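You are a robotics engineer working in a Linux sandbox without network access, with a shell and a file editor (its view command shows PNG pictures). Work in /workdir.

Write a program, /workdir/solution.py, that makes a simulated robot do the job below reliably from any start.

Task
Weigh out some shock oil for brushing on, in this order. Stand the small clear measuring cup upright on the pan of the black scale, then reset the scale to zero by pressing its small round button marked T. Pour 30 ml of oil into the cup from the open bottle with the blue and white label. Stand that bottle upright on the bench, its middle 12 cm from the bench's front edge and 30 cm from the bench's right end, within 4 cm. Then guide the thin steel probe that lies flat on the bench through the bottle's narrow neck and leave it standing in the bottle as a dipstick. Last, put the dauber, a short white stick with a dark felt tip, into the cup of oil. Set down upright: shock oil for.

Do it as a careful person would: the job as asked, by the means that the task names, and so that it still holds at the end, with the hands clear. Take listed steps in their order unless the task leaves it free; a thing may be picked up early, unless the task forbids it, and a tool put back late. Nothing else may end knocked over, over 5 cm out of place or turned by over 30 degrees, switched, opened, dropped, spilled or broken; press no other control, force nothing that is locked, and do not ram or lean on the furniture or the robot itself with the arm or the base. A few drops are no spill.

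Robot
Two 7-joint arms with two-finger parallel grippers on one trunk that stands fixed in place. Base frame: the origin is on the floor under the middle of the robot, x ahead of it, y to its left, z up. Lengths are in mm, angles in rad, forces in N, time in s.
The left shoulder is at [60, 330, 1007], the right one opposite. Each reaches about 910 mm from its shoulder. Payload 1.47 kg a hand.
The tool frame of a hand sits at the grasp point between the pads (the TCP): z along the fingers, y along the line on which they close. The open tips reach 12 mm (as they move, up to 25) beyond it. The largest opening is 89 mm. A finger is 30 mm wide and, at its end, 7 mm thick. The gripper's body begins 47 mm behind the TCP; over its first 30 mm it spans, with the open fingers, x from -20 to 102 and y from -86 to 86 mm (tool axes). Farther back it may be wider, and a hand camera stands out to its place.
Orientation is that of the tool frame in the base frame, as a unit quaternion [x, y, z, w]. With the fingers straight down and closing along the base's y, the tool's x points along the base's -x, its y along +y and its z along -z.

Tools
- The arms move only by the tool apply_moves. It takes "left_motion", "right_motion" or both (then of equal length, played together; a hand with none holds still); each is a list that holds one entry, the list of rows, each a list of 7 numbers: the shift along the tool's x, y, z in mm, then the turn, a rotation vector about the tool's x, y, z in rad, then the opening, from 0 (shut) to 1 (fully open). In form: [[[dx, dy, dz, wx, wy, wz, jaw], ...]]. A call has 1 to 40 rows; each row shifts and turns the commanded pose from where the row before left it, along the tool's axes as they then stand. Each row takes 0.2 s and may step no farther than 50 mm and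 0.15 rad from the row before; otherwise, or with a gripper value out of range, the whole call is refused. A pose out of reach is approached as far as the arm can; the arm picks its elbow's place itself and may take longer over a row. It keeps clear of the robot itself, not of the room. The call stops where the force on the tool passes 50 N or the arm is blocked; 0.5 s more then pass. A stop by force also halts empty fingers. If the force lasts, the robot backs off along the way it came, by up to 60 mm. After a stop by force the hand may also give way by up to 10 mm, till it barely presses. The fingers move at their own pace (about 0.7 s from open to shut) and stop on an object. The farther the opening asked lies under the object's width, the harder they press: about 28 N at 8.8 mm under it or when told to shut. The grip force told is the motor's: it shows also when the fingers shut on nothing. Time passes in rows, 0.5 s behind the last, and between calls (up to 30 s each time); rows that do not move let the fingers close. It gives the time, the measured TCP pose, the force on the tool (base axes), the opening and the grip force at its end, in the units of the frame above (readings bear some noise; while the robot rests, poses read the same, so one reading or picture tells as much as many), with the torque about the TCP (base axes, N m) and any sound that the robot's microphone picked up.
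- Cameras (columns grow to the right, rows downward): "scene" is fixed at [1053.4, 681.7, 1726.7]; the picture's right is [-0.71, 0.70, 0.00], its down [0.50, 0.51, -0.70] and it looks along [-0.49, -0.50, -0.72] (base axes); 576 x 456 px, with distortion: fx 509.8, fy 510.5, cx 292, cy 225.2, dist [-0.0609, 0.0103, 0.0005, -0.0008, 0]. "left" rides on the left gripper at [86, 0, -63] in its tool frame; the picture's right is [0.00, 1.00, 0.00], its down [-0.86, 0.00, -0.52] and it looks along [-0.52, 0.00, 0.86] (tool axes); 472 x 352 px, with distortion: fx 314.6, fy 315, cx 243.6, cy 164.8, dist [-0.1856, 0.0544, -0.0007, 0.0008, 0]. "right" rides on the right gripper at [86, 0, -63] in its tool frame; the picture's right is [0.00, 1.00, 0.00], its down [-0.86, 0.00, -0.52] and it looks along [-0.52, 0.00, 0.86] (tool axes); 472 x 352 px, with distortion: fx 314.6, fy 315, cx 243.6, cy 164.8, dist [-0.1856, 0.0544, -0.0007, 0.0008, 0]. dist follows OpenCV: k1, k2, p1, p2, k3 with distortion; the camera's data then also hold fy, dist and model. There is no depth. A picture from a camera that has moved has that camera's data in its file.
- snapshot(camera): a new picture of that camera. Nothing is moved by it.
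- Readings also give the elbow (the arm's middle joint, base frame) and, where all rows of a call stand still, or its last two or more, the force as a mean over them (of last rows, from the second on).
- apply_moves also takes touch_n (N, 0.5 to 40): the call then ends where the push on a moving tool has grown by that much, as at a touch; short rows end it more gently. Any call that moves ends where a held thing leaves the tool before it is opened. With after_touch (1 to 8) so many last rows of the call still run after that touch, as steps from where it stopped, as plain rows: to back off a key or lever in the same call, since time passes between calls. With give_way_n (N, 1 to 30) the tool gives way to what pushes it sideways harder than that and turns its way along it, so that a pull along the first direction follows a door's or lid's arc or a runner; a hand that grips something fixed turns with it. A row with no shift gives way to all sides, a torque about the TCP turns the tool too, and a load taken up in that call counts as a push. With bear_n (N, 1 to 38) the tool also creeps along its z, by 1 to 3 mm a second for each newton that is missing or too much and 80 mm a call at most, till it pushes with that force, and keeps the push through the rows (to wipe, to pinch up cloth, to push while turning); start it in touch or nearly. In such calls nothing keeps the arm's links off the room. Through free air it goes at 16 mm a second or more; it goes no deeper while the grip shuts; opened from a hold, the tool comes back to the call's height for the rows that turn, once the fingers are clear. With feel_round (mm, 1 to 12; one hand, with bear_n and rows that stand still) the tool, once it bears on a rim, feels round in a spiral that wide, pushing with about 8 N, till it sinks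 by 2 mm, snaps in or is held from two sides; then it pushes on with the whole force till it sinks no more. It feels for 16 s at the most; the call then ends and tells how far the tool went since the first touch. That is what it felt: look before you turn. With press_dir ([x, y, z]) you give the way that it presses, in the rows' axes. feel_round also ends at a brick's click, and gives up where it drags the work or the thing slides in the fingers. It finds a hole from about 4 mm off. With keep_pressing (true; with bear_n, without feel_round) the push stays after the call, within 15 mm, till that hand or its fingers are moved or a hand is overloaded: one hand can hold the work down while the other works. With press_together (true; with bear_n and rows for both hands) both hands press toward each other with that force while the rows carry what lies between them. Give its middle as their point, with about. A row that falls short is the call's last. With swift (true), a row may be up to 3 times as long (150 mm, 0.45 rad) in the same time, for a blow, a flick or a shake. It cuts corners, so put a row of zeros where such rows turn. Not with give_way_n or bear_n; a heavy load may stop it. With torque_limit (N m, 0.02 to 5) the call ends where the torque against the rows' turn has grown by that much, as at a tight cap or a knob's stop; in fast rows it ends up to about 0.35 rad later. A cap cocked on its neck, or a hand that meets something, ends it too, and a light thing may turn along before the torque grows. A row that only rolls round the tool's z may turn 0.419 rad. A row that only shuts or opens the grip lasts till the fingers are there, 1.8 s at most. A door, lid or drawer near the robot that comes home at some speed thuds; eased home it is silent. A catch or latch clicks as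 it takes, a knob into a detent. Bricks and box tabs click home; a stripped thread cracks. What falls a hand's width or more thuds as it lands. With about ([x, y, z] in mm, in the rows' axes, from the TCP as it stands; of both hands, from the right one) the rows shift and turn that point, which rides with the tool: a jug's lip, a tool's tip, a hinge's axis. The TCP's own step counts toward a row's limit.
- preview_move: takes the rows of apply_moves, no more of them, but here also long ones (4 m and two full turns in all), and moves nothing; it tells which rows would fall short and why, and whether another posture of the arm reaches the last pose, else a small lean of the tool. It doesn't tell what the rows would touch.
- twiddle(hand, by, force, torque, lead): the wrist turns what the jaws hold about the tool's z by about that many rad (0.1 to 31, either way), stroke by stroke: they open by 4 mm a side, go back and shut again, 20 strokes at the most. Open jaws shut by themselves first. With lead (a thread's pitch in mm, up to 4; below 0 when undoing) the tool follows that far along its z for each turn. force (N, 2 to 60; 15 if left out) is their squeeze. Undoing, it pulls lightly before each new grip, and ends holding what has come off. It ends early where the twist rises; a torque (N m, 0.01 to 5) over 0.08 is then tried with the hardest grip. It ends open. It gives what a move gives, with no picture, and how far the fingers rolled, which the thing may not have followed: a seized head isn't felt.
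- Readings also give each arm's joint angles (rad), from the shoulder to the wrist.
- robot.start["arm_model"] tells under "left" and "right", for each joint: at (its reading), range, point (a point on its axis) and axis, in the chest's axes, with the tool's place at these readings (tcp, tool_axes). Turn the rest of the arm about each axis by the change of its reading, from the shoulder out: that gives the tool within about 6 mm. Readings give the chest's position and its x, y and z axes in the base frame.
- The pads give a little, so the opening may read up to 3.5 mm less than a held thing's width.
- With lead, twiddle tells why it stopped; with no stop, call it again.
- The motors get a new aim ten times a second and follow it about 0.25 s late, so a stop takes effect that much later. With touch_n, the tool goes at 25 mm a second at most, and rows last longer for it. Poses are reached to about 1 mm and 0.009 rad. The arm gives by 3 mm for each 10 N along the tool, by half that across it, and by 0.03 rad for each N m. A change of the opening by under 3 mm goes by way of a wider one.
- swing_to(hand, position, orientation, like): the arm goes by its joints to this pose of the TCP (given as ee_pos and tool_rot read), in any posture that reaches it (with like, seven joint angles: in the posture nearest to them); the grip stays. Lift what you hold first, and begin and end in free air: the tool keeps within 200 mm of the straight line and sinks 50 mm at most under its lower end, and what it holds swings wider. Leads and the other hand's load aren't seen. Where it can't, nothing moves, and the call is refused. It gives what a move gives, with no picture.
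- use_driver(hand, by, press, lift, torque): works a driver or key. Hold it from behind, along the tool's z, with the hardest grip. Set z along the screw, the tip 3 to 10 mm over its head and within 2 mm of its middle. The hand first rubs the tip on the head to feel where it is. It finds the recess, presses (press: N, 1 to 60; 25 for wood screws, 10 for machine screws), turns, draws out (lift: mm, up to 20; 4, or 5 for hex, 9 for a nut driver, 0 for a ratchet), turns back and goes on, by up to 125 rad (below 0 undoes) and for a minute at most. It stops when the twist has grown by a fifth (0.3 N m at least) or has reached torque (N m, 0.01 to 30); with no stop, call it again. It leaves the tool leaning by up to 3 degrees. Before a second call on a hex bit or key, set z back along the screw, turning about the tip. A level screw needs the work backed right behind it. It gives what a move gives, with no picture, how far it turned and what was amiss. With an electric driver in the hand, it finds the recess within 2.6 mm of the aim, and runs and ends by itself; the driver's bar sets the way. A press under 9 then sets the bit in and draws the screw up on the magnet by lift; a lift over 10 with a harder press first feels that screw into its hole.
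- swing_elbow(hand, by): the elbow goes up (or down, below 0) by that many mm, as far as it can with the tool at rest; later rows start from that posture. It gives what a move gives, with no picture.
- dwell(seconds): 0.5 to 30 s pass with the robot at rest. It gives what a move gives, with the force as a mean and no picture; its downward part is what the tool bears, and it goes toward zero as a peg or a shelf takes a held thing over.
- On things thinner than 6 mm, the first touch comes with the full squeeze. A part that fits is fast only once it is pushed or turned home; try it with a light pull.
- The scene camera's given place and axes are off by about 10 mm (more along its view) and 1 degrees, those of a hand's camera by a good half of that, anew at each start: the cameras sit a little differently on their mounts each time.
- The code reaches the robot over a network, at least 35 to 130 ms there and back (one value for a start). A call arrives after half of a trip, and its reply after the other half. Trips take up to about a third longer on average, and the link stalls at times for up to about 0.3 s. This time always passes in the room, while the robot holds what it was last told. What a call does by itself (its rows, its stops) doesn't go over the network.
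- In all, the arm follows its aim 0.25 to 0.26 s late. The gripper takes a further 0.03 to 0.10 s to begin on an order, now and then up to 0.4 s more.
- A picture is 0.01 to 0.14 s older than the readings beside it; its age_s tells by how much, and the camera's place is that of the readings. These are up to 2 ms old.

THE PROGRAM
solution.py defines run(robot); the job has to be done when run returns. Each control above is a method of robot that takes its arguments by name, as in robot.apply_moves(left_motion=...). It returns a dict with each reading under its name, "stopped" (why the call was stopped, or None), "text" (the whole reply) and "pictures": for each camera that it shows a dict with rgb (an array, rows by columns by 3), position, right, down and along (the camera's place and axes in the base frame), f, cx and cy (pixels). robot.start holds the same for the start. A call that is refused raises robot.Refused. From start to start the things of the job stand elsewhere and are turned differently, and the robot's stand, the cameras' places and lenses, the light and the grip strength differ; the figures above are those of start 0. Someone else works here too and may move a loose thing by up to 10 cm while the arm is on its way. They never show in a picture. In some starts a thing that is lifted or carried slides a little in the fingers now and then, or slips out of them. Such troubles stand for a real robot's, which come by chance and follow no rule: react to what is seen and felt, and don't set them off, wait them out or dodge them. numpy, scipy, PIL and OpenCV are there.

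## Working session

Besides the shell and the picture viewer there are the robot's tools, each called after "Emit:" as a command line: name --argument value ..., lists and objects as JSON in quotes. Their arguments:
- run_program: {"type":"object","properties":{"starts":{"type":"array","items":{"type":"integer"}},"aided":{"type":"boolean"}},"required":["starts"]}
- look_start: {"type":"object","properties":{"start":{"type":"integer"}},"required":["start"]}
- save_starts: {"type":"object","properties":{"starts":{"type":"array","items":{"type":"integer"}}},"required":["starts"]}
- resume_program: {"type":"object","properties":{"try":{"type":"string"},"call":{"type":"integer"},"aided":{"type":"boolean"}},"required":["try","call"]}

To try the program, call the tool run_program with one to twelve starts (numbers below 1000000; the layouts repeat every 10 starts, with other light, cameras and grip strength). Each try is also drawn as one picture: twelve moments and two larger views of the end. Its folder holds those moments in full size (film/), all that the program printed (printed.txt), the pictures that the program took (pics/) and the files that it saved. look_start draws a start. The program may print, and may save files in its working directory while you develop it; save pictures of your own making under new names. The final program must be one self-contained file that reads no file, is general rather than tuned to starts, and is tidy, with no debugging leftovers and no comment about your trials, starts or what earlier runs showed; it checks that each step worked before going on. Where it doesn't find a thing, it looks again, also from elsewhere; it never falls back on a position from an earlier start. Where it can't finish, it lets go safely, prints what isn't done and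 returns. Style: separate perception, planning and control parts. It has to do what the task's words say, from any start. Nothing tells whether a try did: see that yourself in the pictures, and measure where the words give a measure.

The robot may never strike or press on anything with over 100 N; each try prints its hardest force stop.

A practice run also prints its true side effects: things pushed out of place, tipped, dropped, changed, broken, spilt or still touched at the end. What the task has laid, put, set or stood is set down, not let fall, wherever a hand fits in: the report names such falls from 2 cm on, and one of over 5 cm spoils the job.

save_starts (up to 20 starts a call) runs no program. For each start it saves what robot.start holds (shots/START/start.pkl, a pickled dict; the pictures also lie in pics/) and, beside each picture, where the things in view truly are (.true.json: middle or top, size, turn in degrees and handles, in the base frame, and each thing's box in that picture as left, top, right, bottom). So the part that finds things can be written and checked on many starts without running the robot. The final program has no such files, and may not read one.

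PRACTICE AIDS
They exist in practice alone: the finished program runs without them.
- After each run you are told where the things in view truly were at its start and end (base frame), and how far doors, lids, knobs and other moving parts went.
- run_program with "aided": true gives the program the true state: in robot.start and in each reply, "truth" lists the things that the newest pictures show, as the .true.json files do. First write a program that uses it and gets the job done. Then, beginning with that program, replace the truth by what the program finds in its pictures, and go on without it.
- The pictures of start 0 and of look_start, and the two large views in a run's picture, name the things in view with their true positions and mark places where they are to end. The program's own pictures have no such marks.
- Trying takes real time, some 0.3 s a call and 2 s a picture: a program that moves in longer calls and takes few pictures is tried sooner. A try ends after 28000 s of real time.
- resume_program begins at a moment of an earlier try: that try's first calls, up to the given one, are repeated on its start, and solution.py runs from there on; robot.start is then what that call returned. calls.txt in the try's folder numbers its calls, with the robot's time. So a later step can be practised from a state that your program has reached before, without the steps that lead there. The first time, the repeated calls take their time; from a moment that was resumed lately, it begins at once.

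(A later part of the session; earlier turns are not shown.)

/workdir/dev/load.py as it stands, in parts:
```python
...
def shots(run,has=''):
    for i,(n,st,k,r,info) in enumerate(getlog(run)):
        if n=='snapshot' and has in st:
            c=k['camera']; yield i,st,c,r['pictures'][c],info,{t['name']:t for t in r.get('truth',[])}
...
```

```bash
cd /workdir/dev; cat src/50_skills.py src/60_job.py
```

```text
# ======================================================================================
# Control: skills that join perception, planning and the arms
# ======================================================================================

CALIBRATION_LOOKS = (
    Look(0, 32, 290), Look(25, 35, 250, 50, (0.25, -0.2)), Look(-25, 35, 250, -50, (-0.25, -0.2)),
    Look(0, 8, 270, 0, (0.3, -0.35)), Look(0, 58, 245, 0, (0.0, 0.25)), Look(-35, 25, 260, 20, (-0.4, -0.25)),
    Look(35, 25, 260, -20, (0.4, -0.1)), Look(15, 15, 260, 35), Look(-15, 15, 260, -35))
SURVEY_LOOKS = (Look(0, 25, 340), Look(35, 15, 320), Look(-35, 35, 320))
SURVEY_PLACES = ((100, 440, 0), (100, 230, 0), (60, -330, 0))  # in the scale's frame
DISPLAY_CORNERS = np.array([[x, y, 0] for x in (-14, 14) for y in (-32, 0, 32)])


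class Worker:
    """The robot at the bench."""

    def __init__(self, robot):
        self.robot = robot
        self.readings = dict(robot.start)
        self.arms = [Arm(robot, side, self.readings) for side in HANDS]
        self.room = None

    # ---- getting about

    def other(self, arm):
        return self.arms[1 - self.arms.index(arm)]

    def nearest(self, point):
        return min(self.arms, key=lambda arm: np.linalg.norm(point - arm.chain.shoulder))

    def mover(self, arm):
        other = self.other(arm)
        resting = Mover(other.chain, self.room, None, other.gap, other.load, 0).balls(other.pose, other.joints)
        gap = arm.gap if arm.load else max(arm.gap, arm.opening)
        return Mover(arm.chain, self.room, Cloud(resting), gap, arm.load, self.room.clutter)

    def travel(self, arm, ways, purpose):
        """Go to the beginning of the first of `ways` that can be reached, and return that way."""
        mover = self.mover(arm)
        for way in itertools.islice(ways, 12):
            legs = plan_travel(mover, arm.joints, arm.aim, way)
            if legs:
                for leg in legs:
                    if isinstance(leg, Swing):
                        arm.swing(leg.pose, leg.joints)
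                    else:
                        arm.move(*leg.corners, **({"step": 32, "angle": 0.1} if arm.load else {}))
                return way
        raise Trouble(f"the {arm.side} arm has no clear way to {purpose}")

    def park(self, arm):
        outside = np.sign(arm.chain.shoulder[1]) * 50
        places = [[arm.chain.shoulder[0] + ahead, arm.chain.shoulder[1] + outside, self.room.top + 260]
                  for ahead in (360, 420)]
        mover = self.mover(arm)
        ways = (way for place in places for way in mover.easy_ways([make_pose(place, tool_axes(0, 1.0))], least=20))
        self.travel(arm, ways, "its rest")

    # ---- looking

    def view(self, arm):
        picture = self.robot.snapshot(camera=arm.side)["pictures"][arm.side]
        return View(picture, arm.mount, np.vstack([each.balls() for each in self.arms]))

    def look(self, arm, target, wish, spread=np.zeros((1, 3)), **changes):
        arm.opening = FULL_GAP
        self.travel(arm, plan_looks(self.mover(arm).but(**changes), arm.camera, target, wish, spread), "a look")
        return self.view(arm)

    def find_scale(self):
        """Find the scale; its display, seen from several sides, also tells how each hand's camera really sits."""
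        pictures = self.readings["pictures"]
        lowest_hand = min(arm.pose[2, 3] for arm in self.arms)
        sightings = (find_display(View(pictures[name]), (lowest_hand - 500, lowest_hand - 80))
                     for name in ("right", "left", "scene"))
        sighting = next(filter(None, sightings), None)
        if sighting is None:
            raise Trouble("the scale was not found")
        self.room = Room(sighting.frame)
        for arm in self.arms:
            self.park(arm)
        frames = []
        for arm in reversed(self.arms):
            frames.append(self.calibrate(arm))
            if arm is not self.arms[0]:
                self.park(arm)
        self.room.scale = part_way(*frames, 0.5)

    def calibrate(self, arm):
        sightings = []
        for wish in CALIBRATION_LOOKS:
            height = self.room.scale[2, 3]
            sighting = find_display(self.look(arm, self.room.scale[:3, 3], wish), (height - 120, height + 80))
            sightings += [sighting] if sighting else []
            if len(sightings) >= 3:
                self.room.scale, mount, misfit = fit_scale(sightings, self.room.scale)
                if len(sightings) >= 6 and misfit < 0.6:
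                    arm.mount = mount
                    return self.room.scale
        raise Trouble(f"the {arm.side} camera could not be checked against the scale")

    def survey(self):
        views = []
        for place in SURVEY_PLACES:
            target = carry(self.room.scale, place)
            views.append(self.look(self.nearest(target), target, SURVEY_LOOKS[0]))
        self.room.bench = self.find_bench(views)
        for thing in (CUP, BOTTLE, DAUBER, PROBE):
            self.room.things[thing] = self.find(thing, views)
        self.room.clutter = CLUTTER_HEIGHT

    def track(self, thing, views):
        """Measure a thing anew near its last place; False if it is not there any more."""
        pose = self.refind(thing, views)
        if pose is not None:
            self.room.things[thing] = pose
        return pose is not None

    # ---- handling

    def pick(self, arm, thing, destination):
        grip = GRIPS[thing]
        for _ in range(4):
            arm.opening = grip.gap
            way = self.travel(arm, plan_grasps(self.mover(arm), thing, destination), f"the {thing.name}")
            if self.reach_for(arm, thing, *way.corners):
                break
            arm.move(way.corners[0])
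            self.survey()
        else:
            raise Trouble(f"the {thing.name} was not where it was seen")
        if thing is PROBE:
            if not arm.touch(-UP, 12):
                raise Trouble("the fingers did not meet the bench beside the probe")
            above_bench = shifted(arm.pose, 1.0 * UP)
            arm.move(above_bench)
            arm.trim(above_bench, 0.5)
        arm.set_opening(grip.opening)
        origin = self.room.things.pop(thing)
        arm.load = Load(thing, centred(np.linalg.inv(arm.pose) @ origin), origin)
        self.check_grip(arm)
        arm.move(shifted(arm.aim, 45 * UP), step=15)
        self.check_load(arm)

    def check_load(self, arm, views=None):
        self.check_grip(arm)
        self.measure_load(arm, views or [self.view(arm)])
        grip = GRIPS[arm.load.thing]
        slid = np.linalg.norm(carry(arm.load.pose, grip.height * UP) - grip.pad)
        if slid > 3: print("slid", arm.load.thing.name, round(slid), round(self.readings["t"]))
        if slid > 14:
            raise Trouble(f"the {arm.load.thing.name} has slid in the fingers")

    def recover(self):
        """After a mishap: put down what is held, lift the hands, and look at everything anew."""
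        for arm in self.arms:
            if arm.load and abs(arm.gap - GRIPS[arm.load.thing].width) > 4:
                arm.load = None
                arm.set_opening(FULL_GAP * 0.9)
            if arm.load:
                self.put_back(arm)
            elif arm.pose[2, 3] < self.room.top + 130:
                arm.move(approach_start(arm.aim, self.room), step=20)
        for arm in self.arms:
            self.park(arm)
        self.survey()

    def put_back(self, arm):
        origin = arm.load.origin
        if arm.load.thing is PROBE:
            raise Trouble("probe put back")
        if np.linalg.norm((carry(arm.pose, arm.load.pose[:3, 3]) - origin[:3, 3])[:2]) > 15:
            self.hover(arm, origin[:3, 3], 30)
        height = carry(arm.pose, arm.load.pose[:3, 3])[2] - origin[2, 3]
        self.lower(arm, origin[:3, 3], np.clip(height, 2, 8))
        self.let_go(arm)

    def reach_for(self, arm, thing, start, grasp):
        """Go down to `grasp` in stages, looking at each; False if the thing has left its place."""
        planned = carry(self.room.things[thing], GRIPS[thing].height * UP)
        if thing is PROBE:
            grasp = shifted(grasp, 5 * UP)
        for share in (0.55, 1, 1):
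            if not self.track(thing, [self.view(arm)]):
                return False
            shift = carry(self.room.things[thing], GRIPS[thing].height * UP) - planned
            if np.linalg.norm(shift) > 12:
                return False
            goal = shifted(part_way(start, grasp, share), shift)
            if share < 1:
                arm.move(goal, step=25)
            elif not arm.is_at(goal, 1.5):
                arm.move(goal, step=10, touch_n=6)
        return True

    def check_grip(self, arm):
        thing = arm.load.thing
        if abs(arm.gap - GRIPS[thing].width) > 4:
            raise Trouble(f"the {thing.name} is not in the fingers")

    def lower(self, arm, foot, gap):
        """Lower the load by feel until it stands on `foot`, from `gap` above it."""
        goal = upright(arm.load, foot, tool_yaw(arm.aim))
        arm.move(shifted(goal, gap * UP), step=10, touch_n=3)
        arm.trim(shifted(goal, gap * UP))
        if not arm.touch(-UP, gap + 10):
            raise Trouble(f"the {arm.load.thing.name} met nothing to stand on")
        self.check_grip(arm)

    def let_go(self, arm):
        thing, pose = arm.load.thing, arm.pose @ arm.load.pose
        arm.set_opening(GRIPS[thing].release)
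        arm.load = None
        self.room.things[thing] = pose
        arm.move(withdrawn(arm.aim, self.room), step=15)

    def hover(self, arm, foot, height, **wishes):
        ways = plan_set_downs(self.mover(arm), arm.aim, foot, height, **wishes)
        self.travel(arm, ways, f"the place for the {arm.load.thing.name}")
        self.check_grip(arm)


# ======================================================================================
# The job
# ======================================================================================

OIL_GRAMS = 30 * 0.97            # 30 ml of silicone shock oil
BOTTLE_PLACE = (120, 300, 0)     # from the bench's front edge and from its right end


class Job(Worker):

    def stand_cup_on_pan(self):
        arm = self.nearest(self.room.things[CUP][:3, 3])
        pan = carry(self.room.scale, PAN)
        self.park(self.other(arm))
        self.pick(arm, CUP, pan)
        self.hover(arm, pan, 30)
        self.check_load(arm)
        self.lower(arm, pan, 6)
        self.let_go(arm)
        self.track(CUP, [self.view(arm)])
        self.park(arm)

    def reset_scale(self):
        button = carry(self.room.scale, TARE_BUTTON)
        arm = self.nearest(button)
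        arm.opening = 0.0
        way = self.travel(arm, plan_presses(self.mover(arm), button), "the tare button")
        self.view(arm)
        arm.move(way.corners[1], step=20)
        arm.trim(way.corners[1])
        arm.touch(-UP, 12, force=5)
        arm.move(way.corners[0], step=20)
        view = self.look(arm, self.room.scale[:3, 3], DISPLAY_LOOK, DISPLAY_CORNERS)
        self.track(CUP, [view])
        if self.read(view) != 0:
            raise Trouble("the scale does not show zero")

    def read(self, view):
        sighting = trace_display(view, self.room.scale)
        if len(sighting.pixels) < 25:
            return None
        return read_display(view, fit_scale([sighting], self.room.scale, view.mount)[0])

    def pour_oil(self):
        arm = self.nearest(self.room.things[BOTTLE][:3, 3])
        watcher = self.other(arm)
        self.pick(arm, BOTTLE, self.room.things[CUP][:3, 3])
        pours = plan_pours(self.mover(arm))
        way = self.travel(arm, (way for _, way in pours), "the cup")
        pour = next(pour for pour, its_way in pours if its_way is way)
        swept = Cloud(self.mover(arm).swept(arm.joints, way.corners))
        self.look(watcher, self.room.scale[:3, 3], DISPLAY_LOOK, DISPLAY_CORNERS, other=swept)
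        self.check_load(arm)
        cup = self.room.things[CUP]
        tilt = 60.0
        arm.move(*[pour.pose(arm.load, cup, degrees) for degrees in (50, tilt)], angle=0.07)
        self.check_load(arm, [self.view(arm), self.view(watcher)])
        history = []
        while tilt < pour.STEEPEST:
            grams = self.read(self.view(watcher))
            if grams is None:
                raise Trouble("the display cannot be read")
            history.append((self.readings["t"], grams))
            since, before = history[max(0, len(history) - 4)]
            flow = (grams - before) / max(history[-1][0] - since, 0.5)
            if grams + 0.8 * flow + 0.3 >= OIL_GRAMS:
                break
            wanted = np.clip((OIL_GRAMS - grams) / 7, 0.45, 1.8)
            tilt += 2.0 if grams == 0 else 0.0 if flow > wanted else 0.5 * wanted + 0.2
            arm.play([pour.pose(arm.load, cup, tilt)])
        arm.play([pour.pose(arm.load, cup, degrees) for degrees in np.arange(tilt - 6, pour.READY, -6)])
        arm.wait(2)
        self.check_load(arm)
        print("poured", [g for t,g in history], round(tilt), self.read(self.view(watcher)))
        self.park(watcher)

    def stand_bottle(self):
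        place = carry(self.room.bench, BOTTLE_PLACE)
        arm = next((arm for arm in self.arms if arm.load), None)
        if arm is None:
            arm = self.nearest(self.room.things[BOTTLE][:3, 3])
            self.pick(arm, BOTTLE, place)
        self.hover(arm, place, 45)
        self.check_load(arm)
        self.lower(arm, place, 6)
        self.let_go(arm)
        self.track(BOTTLE, [self.view(arm)])
        self.park(arm)

    def stand_probe_in_bottle(self):
        arm = self.nearest(self.room.things[PROBE][:3, 3])
        watcher = self.other(arm)
        floor = self.room.things[BOTTLE][:3, 3] + 3 * UP
        self.pick(arm, PROBE, floor)
        self.hover(arm, floor, 125, into=(BOTTLE,), favoured=0.3)
        spread = np.outer([-30, 0, 60, 100], UP)
        views = [self.look(watcher, floor + 110 * UP, wish, spread, skip=(BOTTLE,)) for wish in NECK_LOOKS]
        self.track(BOTTLE, views)
        self.check_load(arm, views)
        floor = self.room.things[BOTTLE][:3, 3] + 3 * UP
        for height in (103, 75):
            goal = upright(arm.load, floor + height * UP, tool_yaw(arm.aim))
            arm.move(goal, step=4, touch_n=2.5)
            arm.trim(goal)
            self.view(watcher)
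        self.lower(arm, floor, 8)
        self.view(watcher)
        self.let_go(arm)
        self.view(watcher)
        self.park(arm)

    def put_dauber_in_cup(self):
        arm = self.nearest(self.room.things[DAUBER][:3, 3])
        watcher = self.other(arm)
        floor = self.room.things[CUP][:3, 3] + 2 * UP
        self.pick(arm, DAUBER, floor)
        self.hover(arm, floor, 70, into=(CUP,))
        views = [self.look(watcher, floor + 50 * UP, CUP_LOOK, np.outer([-40, 0, 50], UP), skip=(CUP,)), self.view(arm)]
        self.track(CUP, views)
        self.check_load(arm, views)
        self.lower(arm, self.room.things[CUP][:3, 3] + 2 * UP, 6)
        self.view(watcher)
        self.let_go(arm)
        self.view(arm)
        self.view(watcher)

    def clear_hands(self):
        for arm in self.arms:
            self.park(arm)


DISPLAY_LOOK = Look(15, 20, 210, 0, (0.0, 0.08))
NECK_LOOKS = (Look(-15, 2, 210), Look(35, 2, 210))
CUP_LOOK = Look(15, 10, 230)


def run(robot):
    job = Job(robot)
    for step in (job.find_scale, job.survey, job.stand_cup_on_pan, job.reset_scale, job.pour_oil, job.stand_bottle,
                 job.stand_probe_in_bottle, job.put_dauber_in_cup, job.clear_hands):
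        for attempt in range(3):
            try:
                step()
                break
            except Trouble as trouble:
                print(step.__name__, trouble, round(job.readings["t"]))
                if attempt == 2:
                    return
                job.recover()
```

```bash
cd /workdir/dev; cat src/22_scale.py src/23_digits.py; cat stub.py dbg.py load.py show.py calls.py mont.py t_plan.py; ls /workdir /workdir/runs* | head -60
```

```text
# ======================================================================================
# Perception: the scale
# ======================================================================================

DISPLAY_SIDES = np.array([[1.0, 0, 0], [-1, 0, 0], [0, 1, 0], [0, -1, 0]])  # outward normals


@dataclass
class Sighting:
    """The scale's display in one view: its rough frame and points on its border."""
    view: View
    frame: np.ndarray
    pixels: np.ndarray
    normals: np.ndarray  # of the side that each pixel lies on, in the scale's frame


def trace_display(view, frame):
    """Find the bright-to-dark border of the display near where `frame` puts it."""
    along = np.cross(UP, DISPLAY_SIDES)
    half = np.append(DISPLAY_SIZE / 2, 0)
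    border = (DISPLAY_SIDES * half)[:, None] + np.linspace(-0.85, 0.85, 13)[:, None] * (along * half)[:, None]
    border, normals = border.reshape(-1, 3), np.repeat(DISPLAY_SIDES, 13, axis=0)
    pixels = view.project(carry(frame, border))
    tangents = unit(view.project(carry(frame, border + np.cross(UP, normals))) - pixels)
    across = tangents[:, ::-1] * [1, -1]
    across *= np.sign(np.sum(across * (view.project(carry(frame, border + normals)) - pixels), 1))[:, None]
    offsets = np.linspace(-5, 5, 101)
    lines = pixels[:, None] + offsets[:, None] * across[:, None]
    profiles = look_up(view.rgb[..., 1], lines)
    fall = -ndimage.gaussian_filter1d(profiles, 7, axis=1, order=1)
    steepest = fall[:, 20:-20].argmax(axis=1) + 20
    rows = np.arange(len(lines))
    crisp = ((profiles[rows, steepest - 20] > 1.6 * profiles[rows, steepest + 20])
             & (np.abs(steepest - 50) < 29) & (look_up(view.free, lines).min(axis=1) > 0.99))
    return Sighting(view, frame, lines[rows, steepest][crisp], normals[crisp])


def find_display(view, heights):
    """Look for a bright, level rectangle of the display's shape, at a height within `heights`."""
    smooth = cv2.GaussianBlur(view.rgb, (0, 0), 0.8)
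    green, others = smooth[..., 1], smooth[..., [0, 2]].max(axis=2)
    masks = [(green > level) & (green > tint * others) for level in (90, 125, 160) for tint in (0.93, 1.02)]
    best = None
    for mask in masks:
        for contour in cv2.findContours(mask.astype(np.uint8), cv2.RETR_LIST, cv2.CHAIN_APPROX_NONE)[0]:
            frame = display_frame(view, cv2.convexHull(contour), heights) if cv2.contourArea(contour) > 90 else None
            if frame is not None:
                sighting = trace_display(view, frame)
                if len(sighting.pixels) >= 36 and (best is None or len(sighting.pixels) > len(best.pixels)):
                    best = sighting
    return best


def display_frame(view, hull, heights):
    """The scale's frame if the outline `hull` can be that of its display, else None."""
    if view.rays(hull)[:, 2].max() > -0.25:
        return None
    outline = view.on_level(hull, np.mean(heights))[:, :2].astype(np.float32)
    middle, sides, degrees = cv2.minAreaRect(outline)
    if cv2.contourArea(outline) < 0.88 * sides[0] * sides[1] or not 2.15 < max(sides) / min(sides) < 2.95:
        return None
    margin = 0.5 * view.pixel_size(np.append(middle, np.mean(heights)))
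    place = view.eye + (np.append(middle, np.mean(heights)) - view.eye) * DISPLAY_SIZE[1] / (max(sides) + margin)
    if not heights[0] < place[2] < heights[1]:
        return None
    yaw = np.radians(degrees + (90 if sides[0] > sides[1] else 0))
    frames = [make_pose(place, turn(angle * UP)) for angle in (yaw, yaw + np.pi)]
    beside = [view.sample(view.rgb, level_grid(frame, np.arange(32, 50, 3), np.arange(-60, 61, 10)))
              for frame in frames]
    tints = [np.mean(yellowness(patch)) for patch in beside]
    return frames[np.argmin(tints)] if min(tints) < 0.2 else None


def fit_scale(sightings, frame, mount=None):
    """Fit the scale's frame to the sightings of one camera.

    Without a `mount` that camera's mount is fitted as well; with one, the height of `frame` is kept.
    Returns the frame, the mount and the misfit in pixels.
    """
    def unpack(values):
        height = values[3] if mount is None else frame[2, 3]
        scale = make_pose([*values[:2], height], turn(values[2] / 100 * UP))
        return scale, values[5:] * [1, 1, 1, 0.01, 0.01, 0.01] if mount is None else mount

    def misfits(values):
        scale, trial = unpack(values)
        errors = [values[4:5] / 2, values[5:] / 30]
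        for sighting in sightings:
            view = sighting.view
            view.remount(trial)
            local = carry(np.linalg.inv(scale), view.on_level(sighting.pixels, scale[2, 3]))
            beyond = np.sum(local * sighting.normals, 1) - np.abs(sighting.normals[:, :2]) @ DISPLAY_SIZE / 2
            errors.append(beyond / view.pixel_size(scale[:3, 3]) - values[4])
        return np.concatenate(errors)

    guess = [*frame[:2, 3], 100 * bearing(frame[:3, 0]), frame[2, 3], 0] + [0] * (6 if mount is None else 0)
    result = least_squares(misfits, guess, loss="soft_l1", f_scale=0.3)
    return *unpack(result.x), np.percentile(np.abs(misfits(result.x)), 80)



# ======================================================================================
# Perception: the scale's reading
# ======================================================================================

GLYPH_ART = """
....::::.... .....::..... ....::::.... ....::::.... .......::... ..::::::::..
..:+####+... ...:+##+.... ..:+#####:.. ..:+#####:.. ......+##+.. .:########+.
..+#######.. ..+#####.... .:########:. .:########:. .....+####.. .+########:.
.:##+..+##:. .+##+###.... .+##+..+##+. .+##:..+##+. ....:####+.. .+##:.......
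.+##:..:##+. .:+::###.... .+#+...:###. .+#+...:##+. ....+#+##+.. .+##:.......
.###....###. .....###.... .......:##+. .......:##+. ...:#+:###.. .+##:.:.....
.###....###. .....###.... .......+##+. ......:+##:. ..:##:.+##.. .+#######:..
.##+....+##. .....###.... ......+###.. ....+###+:.. ..+#+..##+.. .+########:.
.##+....+##. .....###.... .....+###:.. ....+###+:.. .:#+...##+.. .+##+::+###.
.###....###. .....###.... ....+##+:... .....:+###:. :##:...##+.. ........###:
.###....###. .....###.... ...+##+..... ........###. +##++++###+: ........+##:
.+##....##+. .....###.... ..+##+...... .:::....+##: +########### ..:.....+##:
.+##:..:##+. .....###.... .+##+....... :###...:###. :++++++###+: :###...:###:
.:###++###:. .::++###+++. :####++++++. .####++###+. .......###.. .+###:+###+.
..:######:.. .+#########: :##########. .:#######+:. .......###.. .:#######+..
...:+##+:... .:+++++++++: .++++++++++. ...++##+:... .......:+:.. ...:+##+:...

.....:::.... .::::::::::. ....::::.... ....:::..... ............ ............
...+#####:.. .##########. ..:######:.. ..:#####+... ............ ............
..+#######:. .##########. .:########:. .:########.. ............ ............
.:###:.+##+. .......:##+. .+##:..:###. .###+..+##+. ............ ............
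.+##:...::.. .......+##:. .###....###. .###...:###. ..:+##+.:++: ............
.###........ ......:##+.. .+##:..:##+. :##+....###. .:######+##: ............
.##+:++++... ......###... .:##+::+##:. :###....###: .###+.:+###: ............
:#########:. .....+##:... ..:######:.. .###:..:###: :###....###: ............
:####+:###+. .....###.... ..+######+.. .+###++####: :##+....+##: ...++++++...
:###:...###. ....+##:.... .+##:..:##+. ..+########: +##+....+##: ...######...
.###....+##: ....###..... :##+....+##: ...:++:.+##. :##+....+##: ...######...
.###....+##: ...:##+..... :##+....+##: ........###. :##+....+##: ............
.+##:..:###. ...+##:..... :###....###: .:++...:##+. :###...:###: ............
.:###+:###+. ...+##:..... .+##+::+###. .+##+:+###.. .+###::####: ............
..:######+.. ...###:..... .:########:. ..#######:.. .:#####+###: ............
...:+##+:... ...:++...... ...++##++... ...+###+:... ...+++:.+##: ............
"""  # the display's letters, one sign for each square mm
GLYPH_ORDER = "0123456789g-"
DIGIT_PITCH, MINUS_PITCH, UNIT_PITCH = 11.9, 9.5, 18.5  # from the middle of a letter to that of the next
READINGS = range(-60, 100)


@functools.cache
def display_patterns():
    """The ink of each possible reading, at 2 pixels per mm and in three degrees of blur."""
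    glyphs = [[[".:+#".index(sign) for sign in row] for row in glyph]
              for block in GLYPH_ART.strip().split("\n\n") for glyph in zip(*map(str.split, block.splitlines()))]
    glyphs = dict(zip(GLYPH_ORDER, np.float32(glyphs)))
    patterns = []
    for number in READINGS:
        pitches = [MINUS_PITCH if sign == "-" else DIGIT_PITCH for sign in str(number)[:-1]] + [UNIT_PITCH]
        middles = np.cumsum([0] + pitches) - sum(pitches) / 2 - 0.5 + 1.2 * (number < 0)
        ink = sum(cv2.warpAffine(glyphs[sign], np.float32([[2, 0, 2 * middle + 40.5], [0, 2, 0.5]]), (104, 32))
                  for sign, middle in zip(f"{number}g", middles))
        blurred = np.array([cv2.GaussianBlur(ink, (0, 0), blur).ravel() for blur in (0.5, 1.4, 2.4)])
        patterns.append(unit(blurred - blurred.mean(axis=1, keepdims=True)))
    return np.float32(patterns)


def read_display(view, frame):
    """The grams that the display shows, or None if they cannot be read for sure."""
    points = level_grid(frame, np.arange(11.25, -10, -0.5), np.arange(27.25, -27.5, -0.5))
    grey = view.sample(view.rgb[..., 1], points)
    paper = cv2.GaussianBlur(cv2.morphologyEx(grey, cv2.MORPH_CLOSE, np.ones((15, 15))), (0, 0), 2)
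    ink = 1 - grey / (paper + 1)
    shifts = np.array([ink[row:row + 32, column:column + 104].ravel() for row in range(5) for column in range(7)])
    shifts = unit(shifts - shifts.mean(axis=1, keepdims=True) + 1e-9)
    misfits = 1 - (display_patterns() @ shifts.T).max(axis=(1, 2))
    best, second = np.argsort(misfits)[:2]
    return READINGS[best] if misfits[best] < min(0.15, 0.8 * misfits[second]) else None

def true_pose(self,thing):
    t=self.robot.truth[NAMES[thing]]; c=np.array(t['centre'])
    if thing is PROBE:
        d=heading(rad(t['yaw']+90)); return make_pose(np.array([*c[:2],863.5])+75*d,turn(np.cross(UP,-d)*np.pi/2))
    return make_pose(self.room.grounded(c))
Worker.find=lambda self,thing,views: true_pose(self,thing)
Worker.refind=lambda self,thing,views: true_pose(self,thing)
def _ml(self,arm,views):
    L=arm.load; t=self.robot.truth[NAMES[L.thing]]; c=carry(np.linalg.inv(arm.pose),t['centre'])
    L.pose=make_pose(c*[1,0,1]-L.pose[:3,2]*L.thing.height/2,L.pose[:3,:3])
    tilt=np.degrees(np.arccos(np.clip((arm.pose@L.pose)[2,2],-1,1)))
    if abs(tilt-t['tilt'])>3: print('turned',L.thing.name,round(tilt),t['tilt'])
Worker.measure_load=_ml
def _fb(self,views):
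    b=self.robot.truth['bench front']['top']; return make_pose([b[0]-125,b[1]-600,self.room.top])
Worker.find_bench=_fb

import pickle, time, sys, traceback
np.set_printoptions(precision=1,suppress=True,linewidth=200)
rad=np.radians
NAMES={CUP:'measuring cup',BOTTLE:'shock oil bottle',DAUBER:'felt dauber',PROBE:'steel probe'}
class Spy:
    """logs every call"""
    def __init__(s,robot):
        s._r=robot; s.start=robot.start; s.Refused=robot.Refused; s.log=[('start',None,{},robot.start,{})]; s.truth={}; s.t=0; s.job=None
        s._take(robot.start)
    def _take(s,r):
        for t in r.get('truth',[]): s.truth[t['name']]=t
        s.t=r.get('t',s.t)
    def __getattr__(s,name):
        f=getattr(s._r,name)
        def g(**k):
            r=f(**k); s._take(r); fr=sys._getframe(1); st=[]
            while fr is not None and fr.f_code.co_name!='run': st.append(fr.f_code.co_name); fr=fr.f_back
            j=s.job; info={}
            if name=='snapshot' and j is not None and j.room is not None:
                info=dict(mount={a.side:a.mount for a in j.arms},scale=j.room.scale,things={t.name:p for t,p in j.room.things.items()},
                  load={a.side:(a.load.thing.name,a.load.pose) for a in j.arms if a.load},pose={a.side:a.pose for a in j.arms},gap={a.side:a.gap for a in j.arms},joints={a.side:a.joints for a in j.arms})
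            q=dict(r)
            if 'pictures' in q: q['pictures']={c:{**p,'rgb':cv2.imencode('.png',p['rgb'])[1]} for c,p in q['pictures'].items()}
            s.log.append((name,'/'.join(st[::-1]),{a:b for a,b in k.items() if 'motion' not in a},q,info))
            if r.get('stopped') and not ('touch' in st): print('  [%d] %s stopped: %s'%(len(s.log)-1,'/'.join(st[::-1]),r['stopped'][:110]))
            if r.get('heard') and 'reset_scale' not in st: print('  [%d]'%(len(s.log)-1),'heard',r['heard'])
            return r
        return g
    def save(s):
        pickle.dump(s.log,open('log.pkl','wb'))
_run=run; _init=Worker.__init__
def _init2(self,robot):
    _init(self,robot); robot.job=self
Worker.__init__=_init2
def run(robot):
    spy=Spy(robot)
    try: _run(spy)
    except Exception: print(traceback.format_exc()[-700:])
    finally: spy.save(); print('t',round(spy.t),'calls',len(spy.log))
import glob,pickle,json,time,os
for _f in sorted(glob.glob('/workdir/dev/src/*.py')): exec(compile(open(_f).read(),_f,'exec'))
from mont import mont
np.set_printoptions(precision=2,suppress=True,linewidth=200)
rad=np.radians
def start(s): return pickle.load(open(f'/workdir/shots/{s}/start.pkl','rb'))
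def truth0(s):
    th={}
    for c in ('scene','left','right'):
        for t in json.load(open(f'/workdir/shots/{s}/pics/000_{c}.true.json'))['things']: th[t['name']]=t
    return th
def truth_room(s):
    th=truth0(s%10)
    r=Room(); b=th['bench front']['top']; r.bench=make_pose([b[0]-125,b[1]-600,860])
    r.scale=make_pose(np.array(th['kitchen scale pan']['top'])-PAN)
    for T,n in ((CUP,'measuring cup'),(BOTTLE,'shock oil bottle'),(DAUBER,'felt dauber')): r.things[T]=make_pose([*th[n]['centre'][:2],860])
    r.things[PROBE]=make_pose(np.array(th['steel probe']['centre'])+[75,0,-0.5],turn([0,-np.pi/2,0]))
    return r
def getlog(run):
    a,_,b=str(run).partition('.'); d=glob.glob(f'/workdir/runs/{int(a):03d}_'+(f'start{b}' if b else '*'))[0]
    log=pickle.load(open(d+'/log.pkl','rb'))
    for e in log[1:]:
        for p in e[3].get('pictures',{}).values(): p['rgb']=cv2.imdecode(p['rgb'],1)
    return log
def shots(run,has=''):
    for i,(n,st,k,r,info) in enumerate(getlog(run)):
        if n=='snapshot' and has in st:
            c=k['camera']; yield i,st,c,r['pictures'][c],info,{t['name']:t for t in r.get('truth',[])}
def label(rgb,txt):
    im=np.ascontiguousarray(np.clip(rgb,0,255).astype(np.uint8)[...,::-1]); cv2.putText(im,txt,(3,13),0,0.45,(0,255,0),1); return im
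TH={t.name:t for t in (CUP,BOTTLE,DAUBER,PROBE)}
NAMES={CUP:'measuring cup',BOTTLE:'shock oil bottle',DAUBER:'felt dauber',PROBE:'steel probe'}
def rebuild(log,i):
    class R: start=log[0][3]
    w=Job(R); info=None
    for e in log[1:i+1]:
        if e[0]!='snapshot': w.readings.update(e[3])
        elif e[4]: info=e[4]
    w.room=Room(info['scale']); w.room.clutter=20; w.room.things={TH[n]:p for n,p in info['things'].items()}
    b=[t for t in log[0][3].get('truth',[]) if t['name']=='bench front']
    w.room.bench=make_pose(info['scale'][:3,3]+[-54.5,-500,-18])
    for a in w.arms:
        a.aim=a.pose; a.mount=info['mount'][a.side]; a.opening=a.gap
        if a.side in info['load']: n,p=info['load'][a.side][:2]; a.load=Load(TH[n],p,None)
    return w
def yp(p): return (round(np.degrees(tool_yaw(p))),round(np.degrees(np.arcsin(-p[2,2]))))
from load import *
import sys
run=sys.argv[1]; has=sys.argv[2]; sl=slice(*[int(a) if a else None for a in sys.argv[3].split(':')]) if len(sys.argv)>3 else slice(None)
ims=[label(p['rgb'],f'{i} {c} {st[-40:]}') for i,st,c,p,info,T in shots(run,has)][sl]
cols=int(sys.argv[4]) if len(sys.argv)>4 else 4
mont(ims,'../tmp/m.png',cols,size=(1760//cols,int(1760//cols*352/472)))
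from load import *
import sys
lo,hi=int(sys.argv[2]),int(sys.argv[3]); t=0
for i,(n,st,k,r,info) in enumerate(getlog(sys.argv[1])):
    if lo<=i<hi:
        if n=='snapshot': print(i,'snap',k['camera'],st[-30:],[(t['name'][-6:],t['centre'],t.get('tilt')) for t in r.get('truth',[]) if t['name'] in ('measuring cup','shock oil bottle','felt dauber','steel probe')])
        elif 't' in r: print(i,round(r['t'],1),n[:5],st[-40:],*[f"| {np.round(r[h+'_ee_pos'],1)} g{r[h+'_finger_gap']:.1f} F{np.round(r[h+'_wrist_force'],1)}" for h in HANDS],(r.get('stopped') or '')[:80],r.get('heard') or '')
import sys,cv2,numpy as np,glob,os
def mont(files,out,cols=3,scale=1.0,size=None):
    ims=[]
    for f in files:
        im=cv2.imread(f) if isinstance(f,str) else f.copy()
        if size is None: size=(int(im.shape[1]*scale),int(im.shape[0]*scale))
        im=cv2.resize(im,size,interpolation=cv2.INTER_CUBIC if size[0]>im.shape[1] else cv2.INTER_AREA)
        if isinstance(f,str): cv2.putText(im,os.path.basename(f)[:-4],(4,14),0,0.5,(0,255,0),1)
        ims.append(im)
    while len(ims)%cols: ims.append(np.zeros_like(ims[0]))
    cv2.imwrite(out,np.vstack([np.hstack(ims[i:i+cols]) for i in range(0,len(ims),cols)]))
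if __name__=='__main__':
    mont(sys.argv[4:],sys.argv[1],int(sys.argv[2]),float(sys.argv[3]))
exec(open('load.py').read())
def truth_room(s):
    th=truth0(s%10)
    r=Room(make_pose(np.array(th['kitchen scale pan']['top'])-PAN)); r.clutter=20
    b=th['bench front']['top']; r.corner=np.array([b[0]-125,b[1]-600,860.]); r.bench=make_pose(r.corner)
    for T,n in ((CUP,'measuring cup'),(BOTTLE,'shock oil bottle'),(DAUBER,'felt dauber')): r.things[T]=make_pose([*th[n]['centre'][:2],860])
    r.things[PROBE]=make_pose(np.array(th['steel probe']['centre'])+[75,0,0.5],turn([0,-np.pi/2,0]))
    return r
def chains(s):
    st=start(s); chest=make_pose(st["chest position"], np.array(st["chest axes"]).T)
    return {h:Chain(st['arm_model'][h],chest) for h in HANDS}
def rest(ch):
    side=np.sign(ch.shoulder[1]); return make_pose(ch.shoulder+[360,side*40,110],tool_axes(0,rad(60)))
DBG=False
def yp(p): return (round(np.degrees(tool_yaw(p))),round(np.degrees(np.arcsin(-p[2,2]))))
def sim(room,C,verbose=True):
    def mover(h):
        o=C['left' if h=='right' else 'right']; p=rest(o); j=o.easy_postures(p)[0]
        b=Mover(o,room,None,89,None,20).balls(p,j)
        return Mover(C[h],room,Cloud(b),89,None,20)
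    out=[]; pan=carry(room.scale,PAN)
    def take(h,T,k=0):
        m=mover(h); W=plan_grasps(m,T,pan if T in (CUP,DAUBER) else room.corner+[120,300,0])
        if not W: raise Trouble('grasp '+T.name)
        w=W[k]; g=w.corners[-1]; P=room.things.pop(T); load=Load(T,np.linalg.inv(g if T is not PROBE else grasp_pose(T,P,bearing(P[:3,2]),90))@P,P)
        out.append(f'{T.name}: n{len(W)} {yp(g)} c{w.clearance:.0f} s{w.slack:.2f} '+(str(w.joints) if T is PROBE else ''))
        m=m.but(load=load,gap=GRIPS[T].width); up=shifted(g,45*UP); j=m.follow(w.joints,g,[up]).joints
        return m,j,up
    def put(m,j,p,foot,hover,into=(),fav=0):
        if m.load.thing is PROBE and DBG: print([(yp(w.corners[1])[0],round(w.clearance),round(w.slack,2)) for w in plan_set_downs(m,p,foot,hover,into,fav)])
        for k,w in enumerate(plan_set_downs(m,p,foot,hover,into,fav)):
            legs=plan_travel(m,j,p,w)
            if legs: break
        else: raise Trouble('put '+m.load.thing.name)
        out.append(f'-> {yp(w.corners[1])} k{k} l{len(legs)} s{w.slack:.2f} |'); room.things[m.load.thing]=make_pose(foot)
    try:
        put(*take('left',CUP),pan,30)
        m,j,p=take('left',BOTTLE)
        for k,(pour,w) in enumerate(plan_pours(m)):
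            legs=plan_travel(m,j,p,w)
            if legs: break
        else: raise Trouble('pour')
        out.append(f'pour {np.degrees(pour.yaw):.0f},{np.degrees(pour.azimuth):.0f} k{k} s{w.slack:.2f} c{w.clearance:.0f}'); w=legs[-1]
        goal=room.corner+[120,300,0]
        put(m,w.joints,w.corners[-1],goal,45)
        put(*take('right',PROBE),goal+3*UP,125,(BOTTLE,),0.3)
        put(*take('left',DAUBER),pan+2*UP,70,(CUP,))
    except Trouble as e: out.append('FAIL '+str(e))
    return ' '.join(out)
if __name__=='__main__':
    for s in range(10):
        t=time.time(); print(s,sim(truth_room(s),chains(s)),round(time.time()-t,1))
/workdir:
dev
pics
runs
shots
solution.py
start0
tmp

/workdir/runs:
002_start0
003_start0
004_start0
005_start0
006_start0
007_start0
008_start0
009_start0
009_start1
010_start0
```

```bash
cd /workdir/dev; python -c "
from load import *
for i,st,c,p,info,T in shots('9.1'): print(i,c,st[-40:],end=' | ')
" | cut -c1-3500; python show.py 9.1 survey :3 3
```

```text
8 right find_scale/calibrate/look/view | 12 right find_scale/calibrate/look/view | 14 right find_scale/calibrate/look/view | 18 right find_scale/calibrate/look/view | 20 right find_scale/calibrate/look/view | 24 right find_scale/calibrate/look/view | 31 left find_scale/calibrate/look/view | 33 left find_scale/calibrate/look/view | 37 left find_scale/calibrate/look/view | 41 left find_scale/calibrate/look/view | 45 left find_scale/calibrate/look/view | 47 left find_scale/calibrate/look/view | 49 left survey/look/view | 53 left survey/look/view | 57 right survey/look/view | 64 left stand_cup_on_pan/pick/reach_for/view | 66 left stand_cup_on_pan/pick/reach_for/view | 68 left stand_cup_on_pan/pick/reach_for/view | 71 left stand_cup_on_pan/pick/check_load/view | 73 left stand_cup_on_pan/check_load/view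 | 79 left stand_cup_on_pan/view | 82 right reset_scale/view | 91 right reset_scale/look/view | 95 left pour_oil/pick/reach_for/view | 97 left pour_oil/pick/reach_for/view | 99 left pour_oil/pick/reach_for/view | 102 left pour_oil/pick/check_load/view | 105 right pour_oil/look/view | 106 left pour_oil/check_load/view | 108 left pour_oil/view | 109 right pour_oil/view | 110 right pour_oil/view | 112 right pour_oil/view | 114 right pour_oil/view | 116 right pour_oil/view | 118 right pour_oil/view | 120 right pour_oil/view | 122 right pour_oil/view | 124 right pour_oil/view | 126 right pour_oil/view | 128 right pour_oil/view | 130 right pour_oil/view | 132 right pour_oil/view | 134 right pour_oil/view | 136 right pour_oil/view | 138 right pour_oil/view | 140 right pour_oil/view | 142 right pour_oil/view | 144 right pour_oil/view | 146 right pour_oil/view | 148 right pour_oil/view | 150 right pour_oil/view | 152 right pour_oil/view | 154 right pour_oil/view | 156 right pour_oil/view | 158 right pour_oil/view | 160 right pour_oil/view | 162 right pour_oil/view | 164 right pour_oil/view | 166 right pour_oil/view | 168 right pour_oil/view | 170 right pour_oil/view | 172 right pour_oil/view | 174 right pour_oil/view | 176 right pour_oil/view | 178 right pour_oil/view | 180 right pour_oil/view | 182 right pour_oil/view | 184 right pour_oil/view | 186 right pour_oil/view | 188 right pour_oil/view | 190 right pour_oil/view | 192 right pour_oil/view | 194 right pour_oil/view | 196 right pour_oil/view | 198 right pour_oil/view | 200 right pour_oil/view | 202 right pour_oil/view | 205 left pour_oil/check_load/view | 206 right pour_oil/view | 211 left stand_bottle/check_load/view | 217 left stand_bottle/view | 222 right tand_probe_in_bottle/pick/reach_for/view | 224 right tand_probe_in_bottle/pick/reach_for/view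 | 226 right tand_probe_in_bottle/pick/reach_for/view | 234 right and_probe_in_bottle/pick/check_load/view | 239 left stand_probe_in_bottle/look/view | 
```

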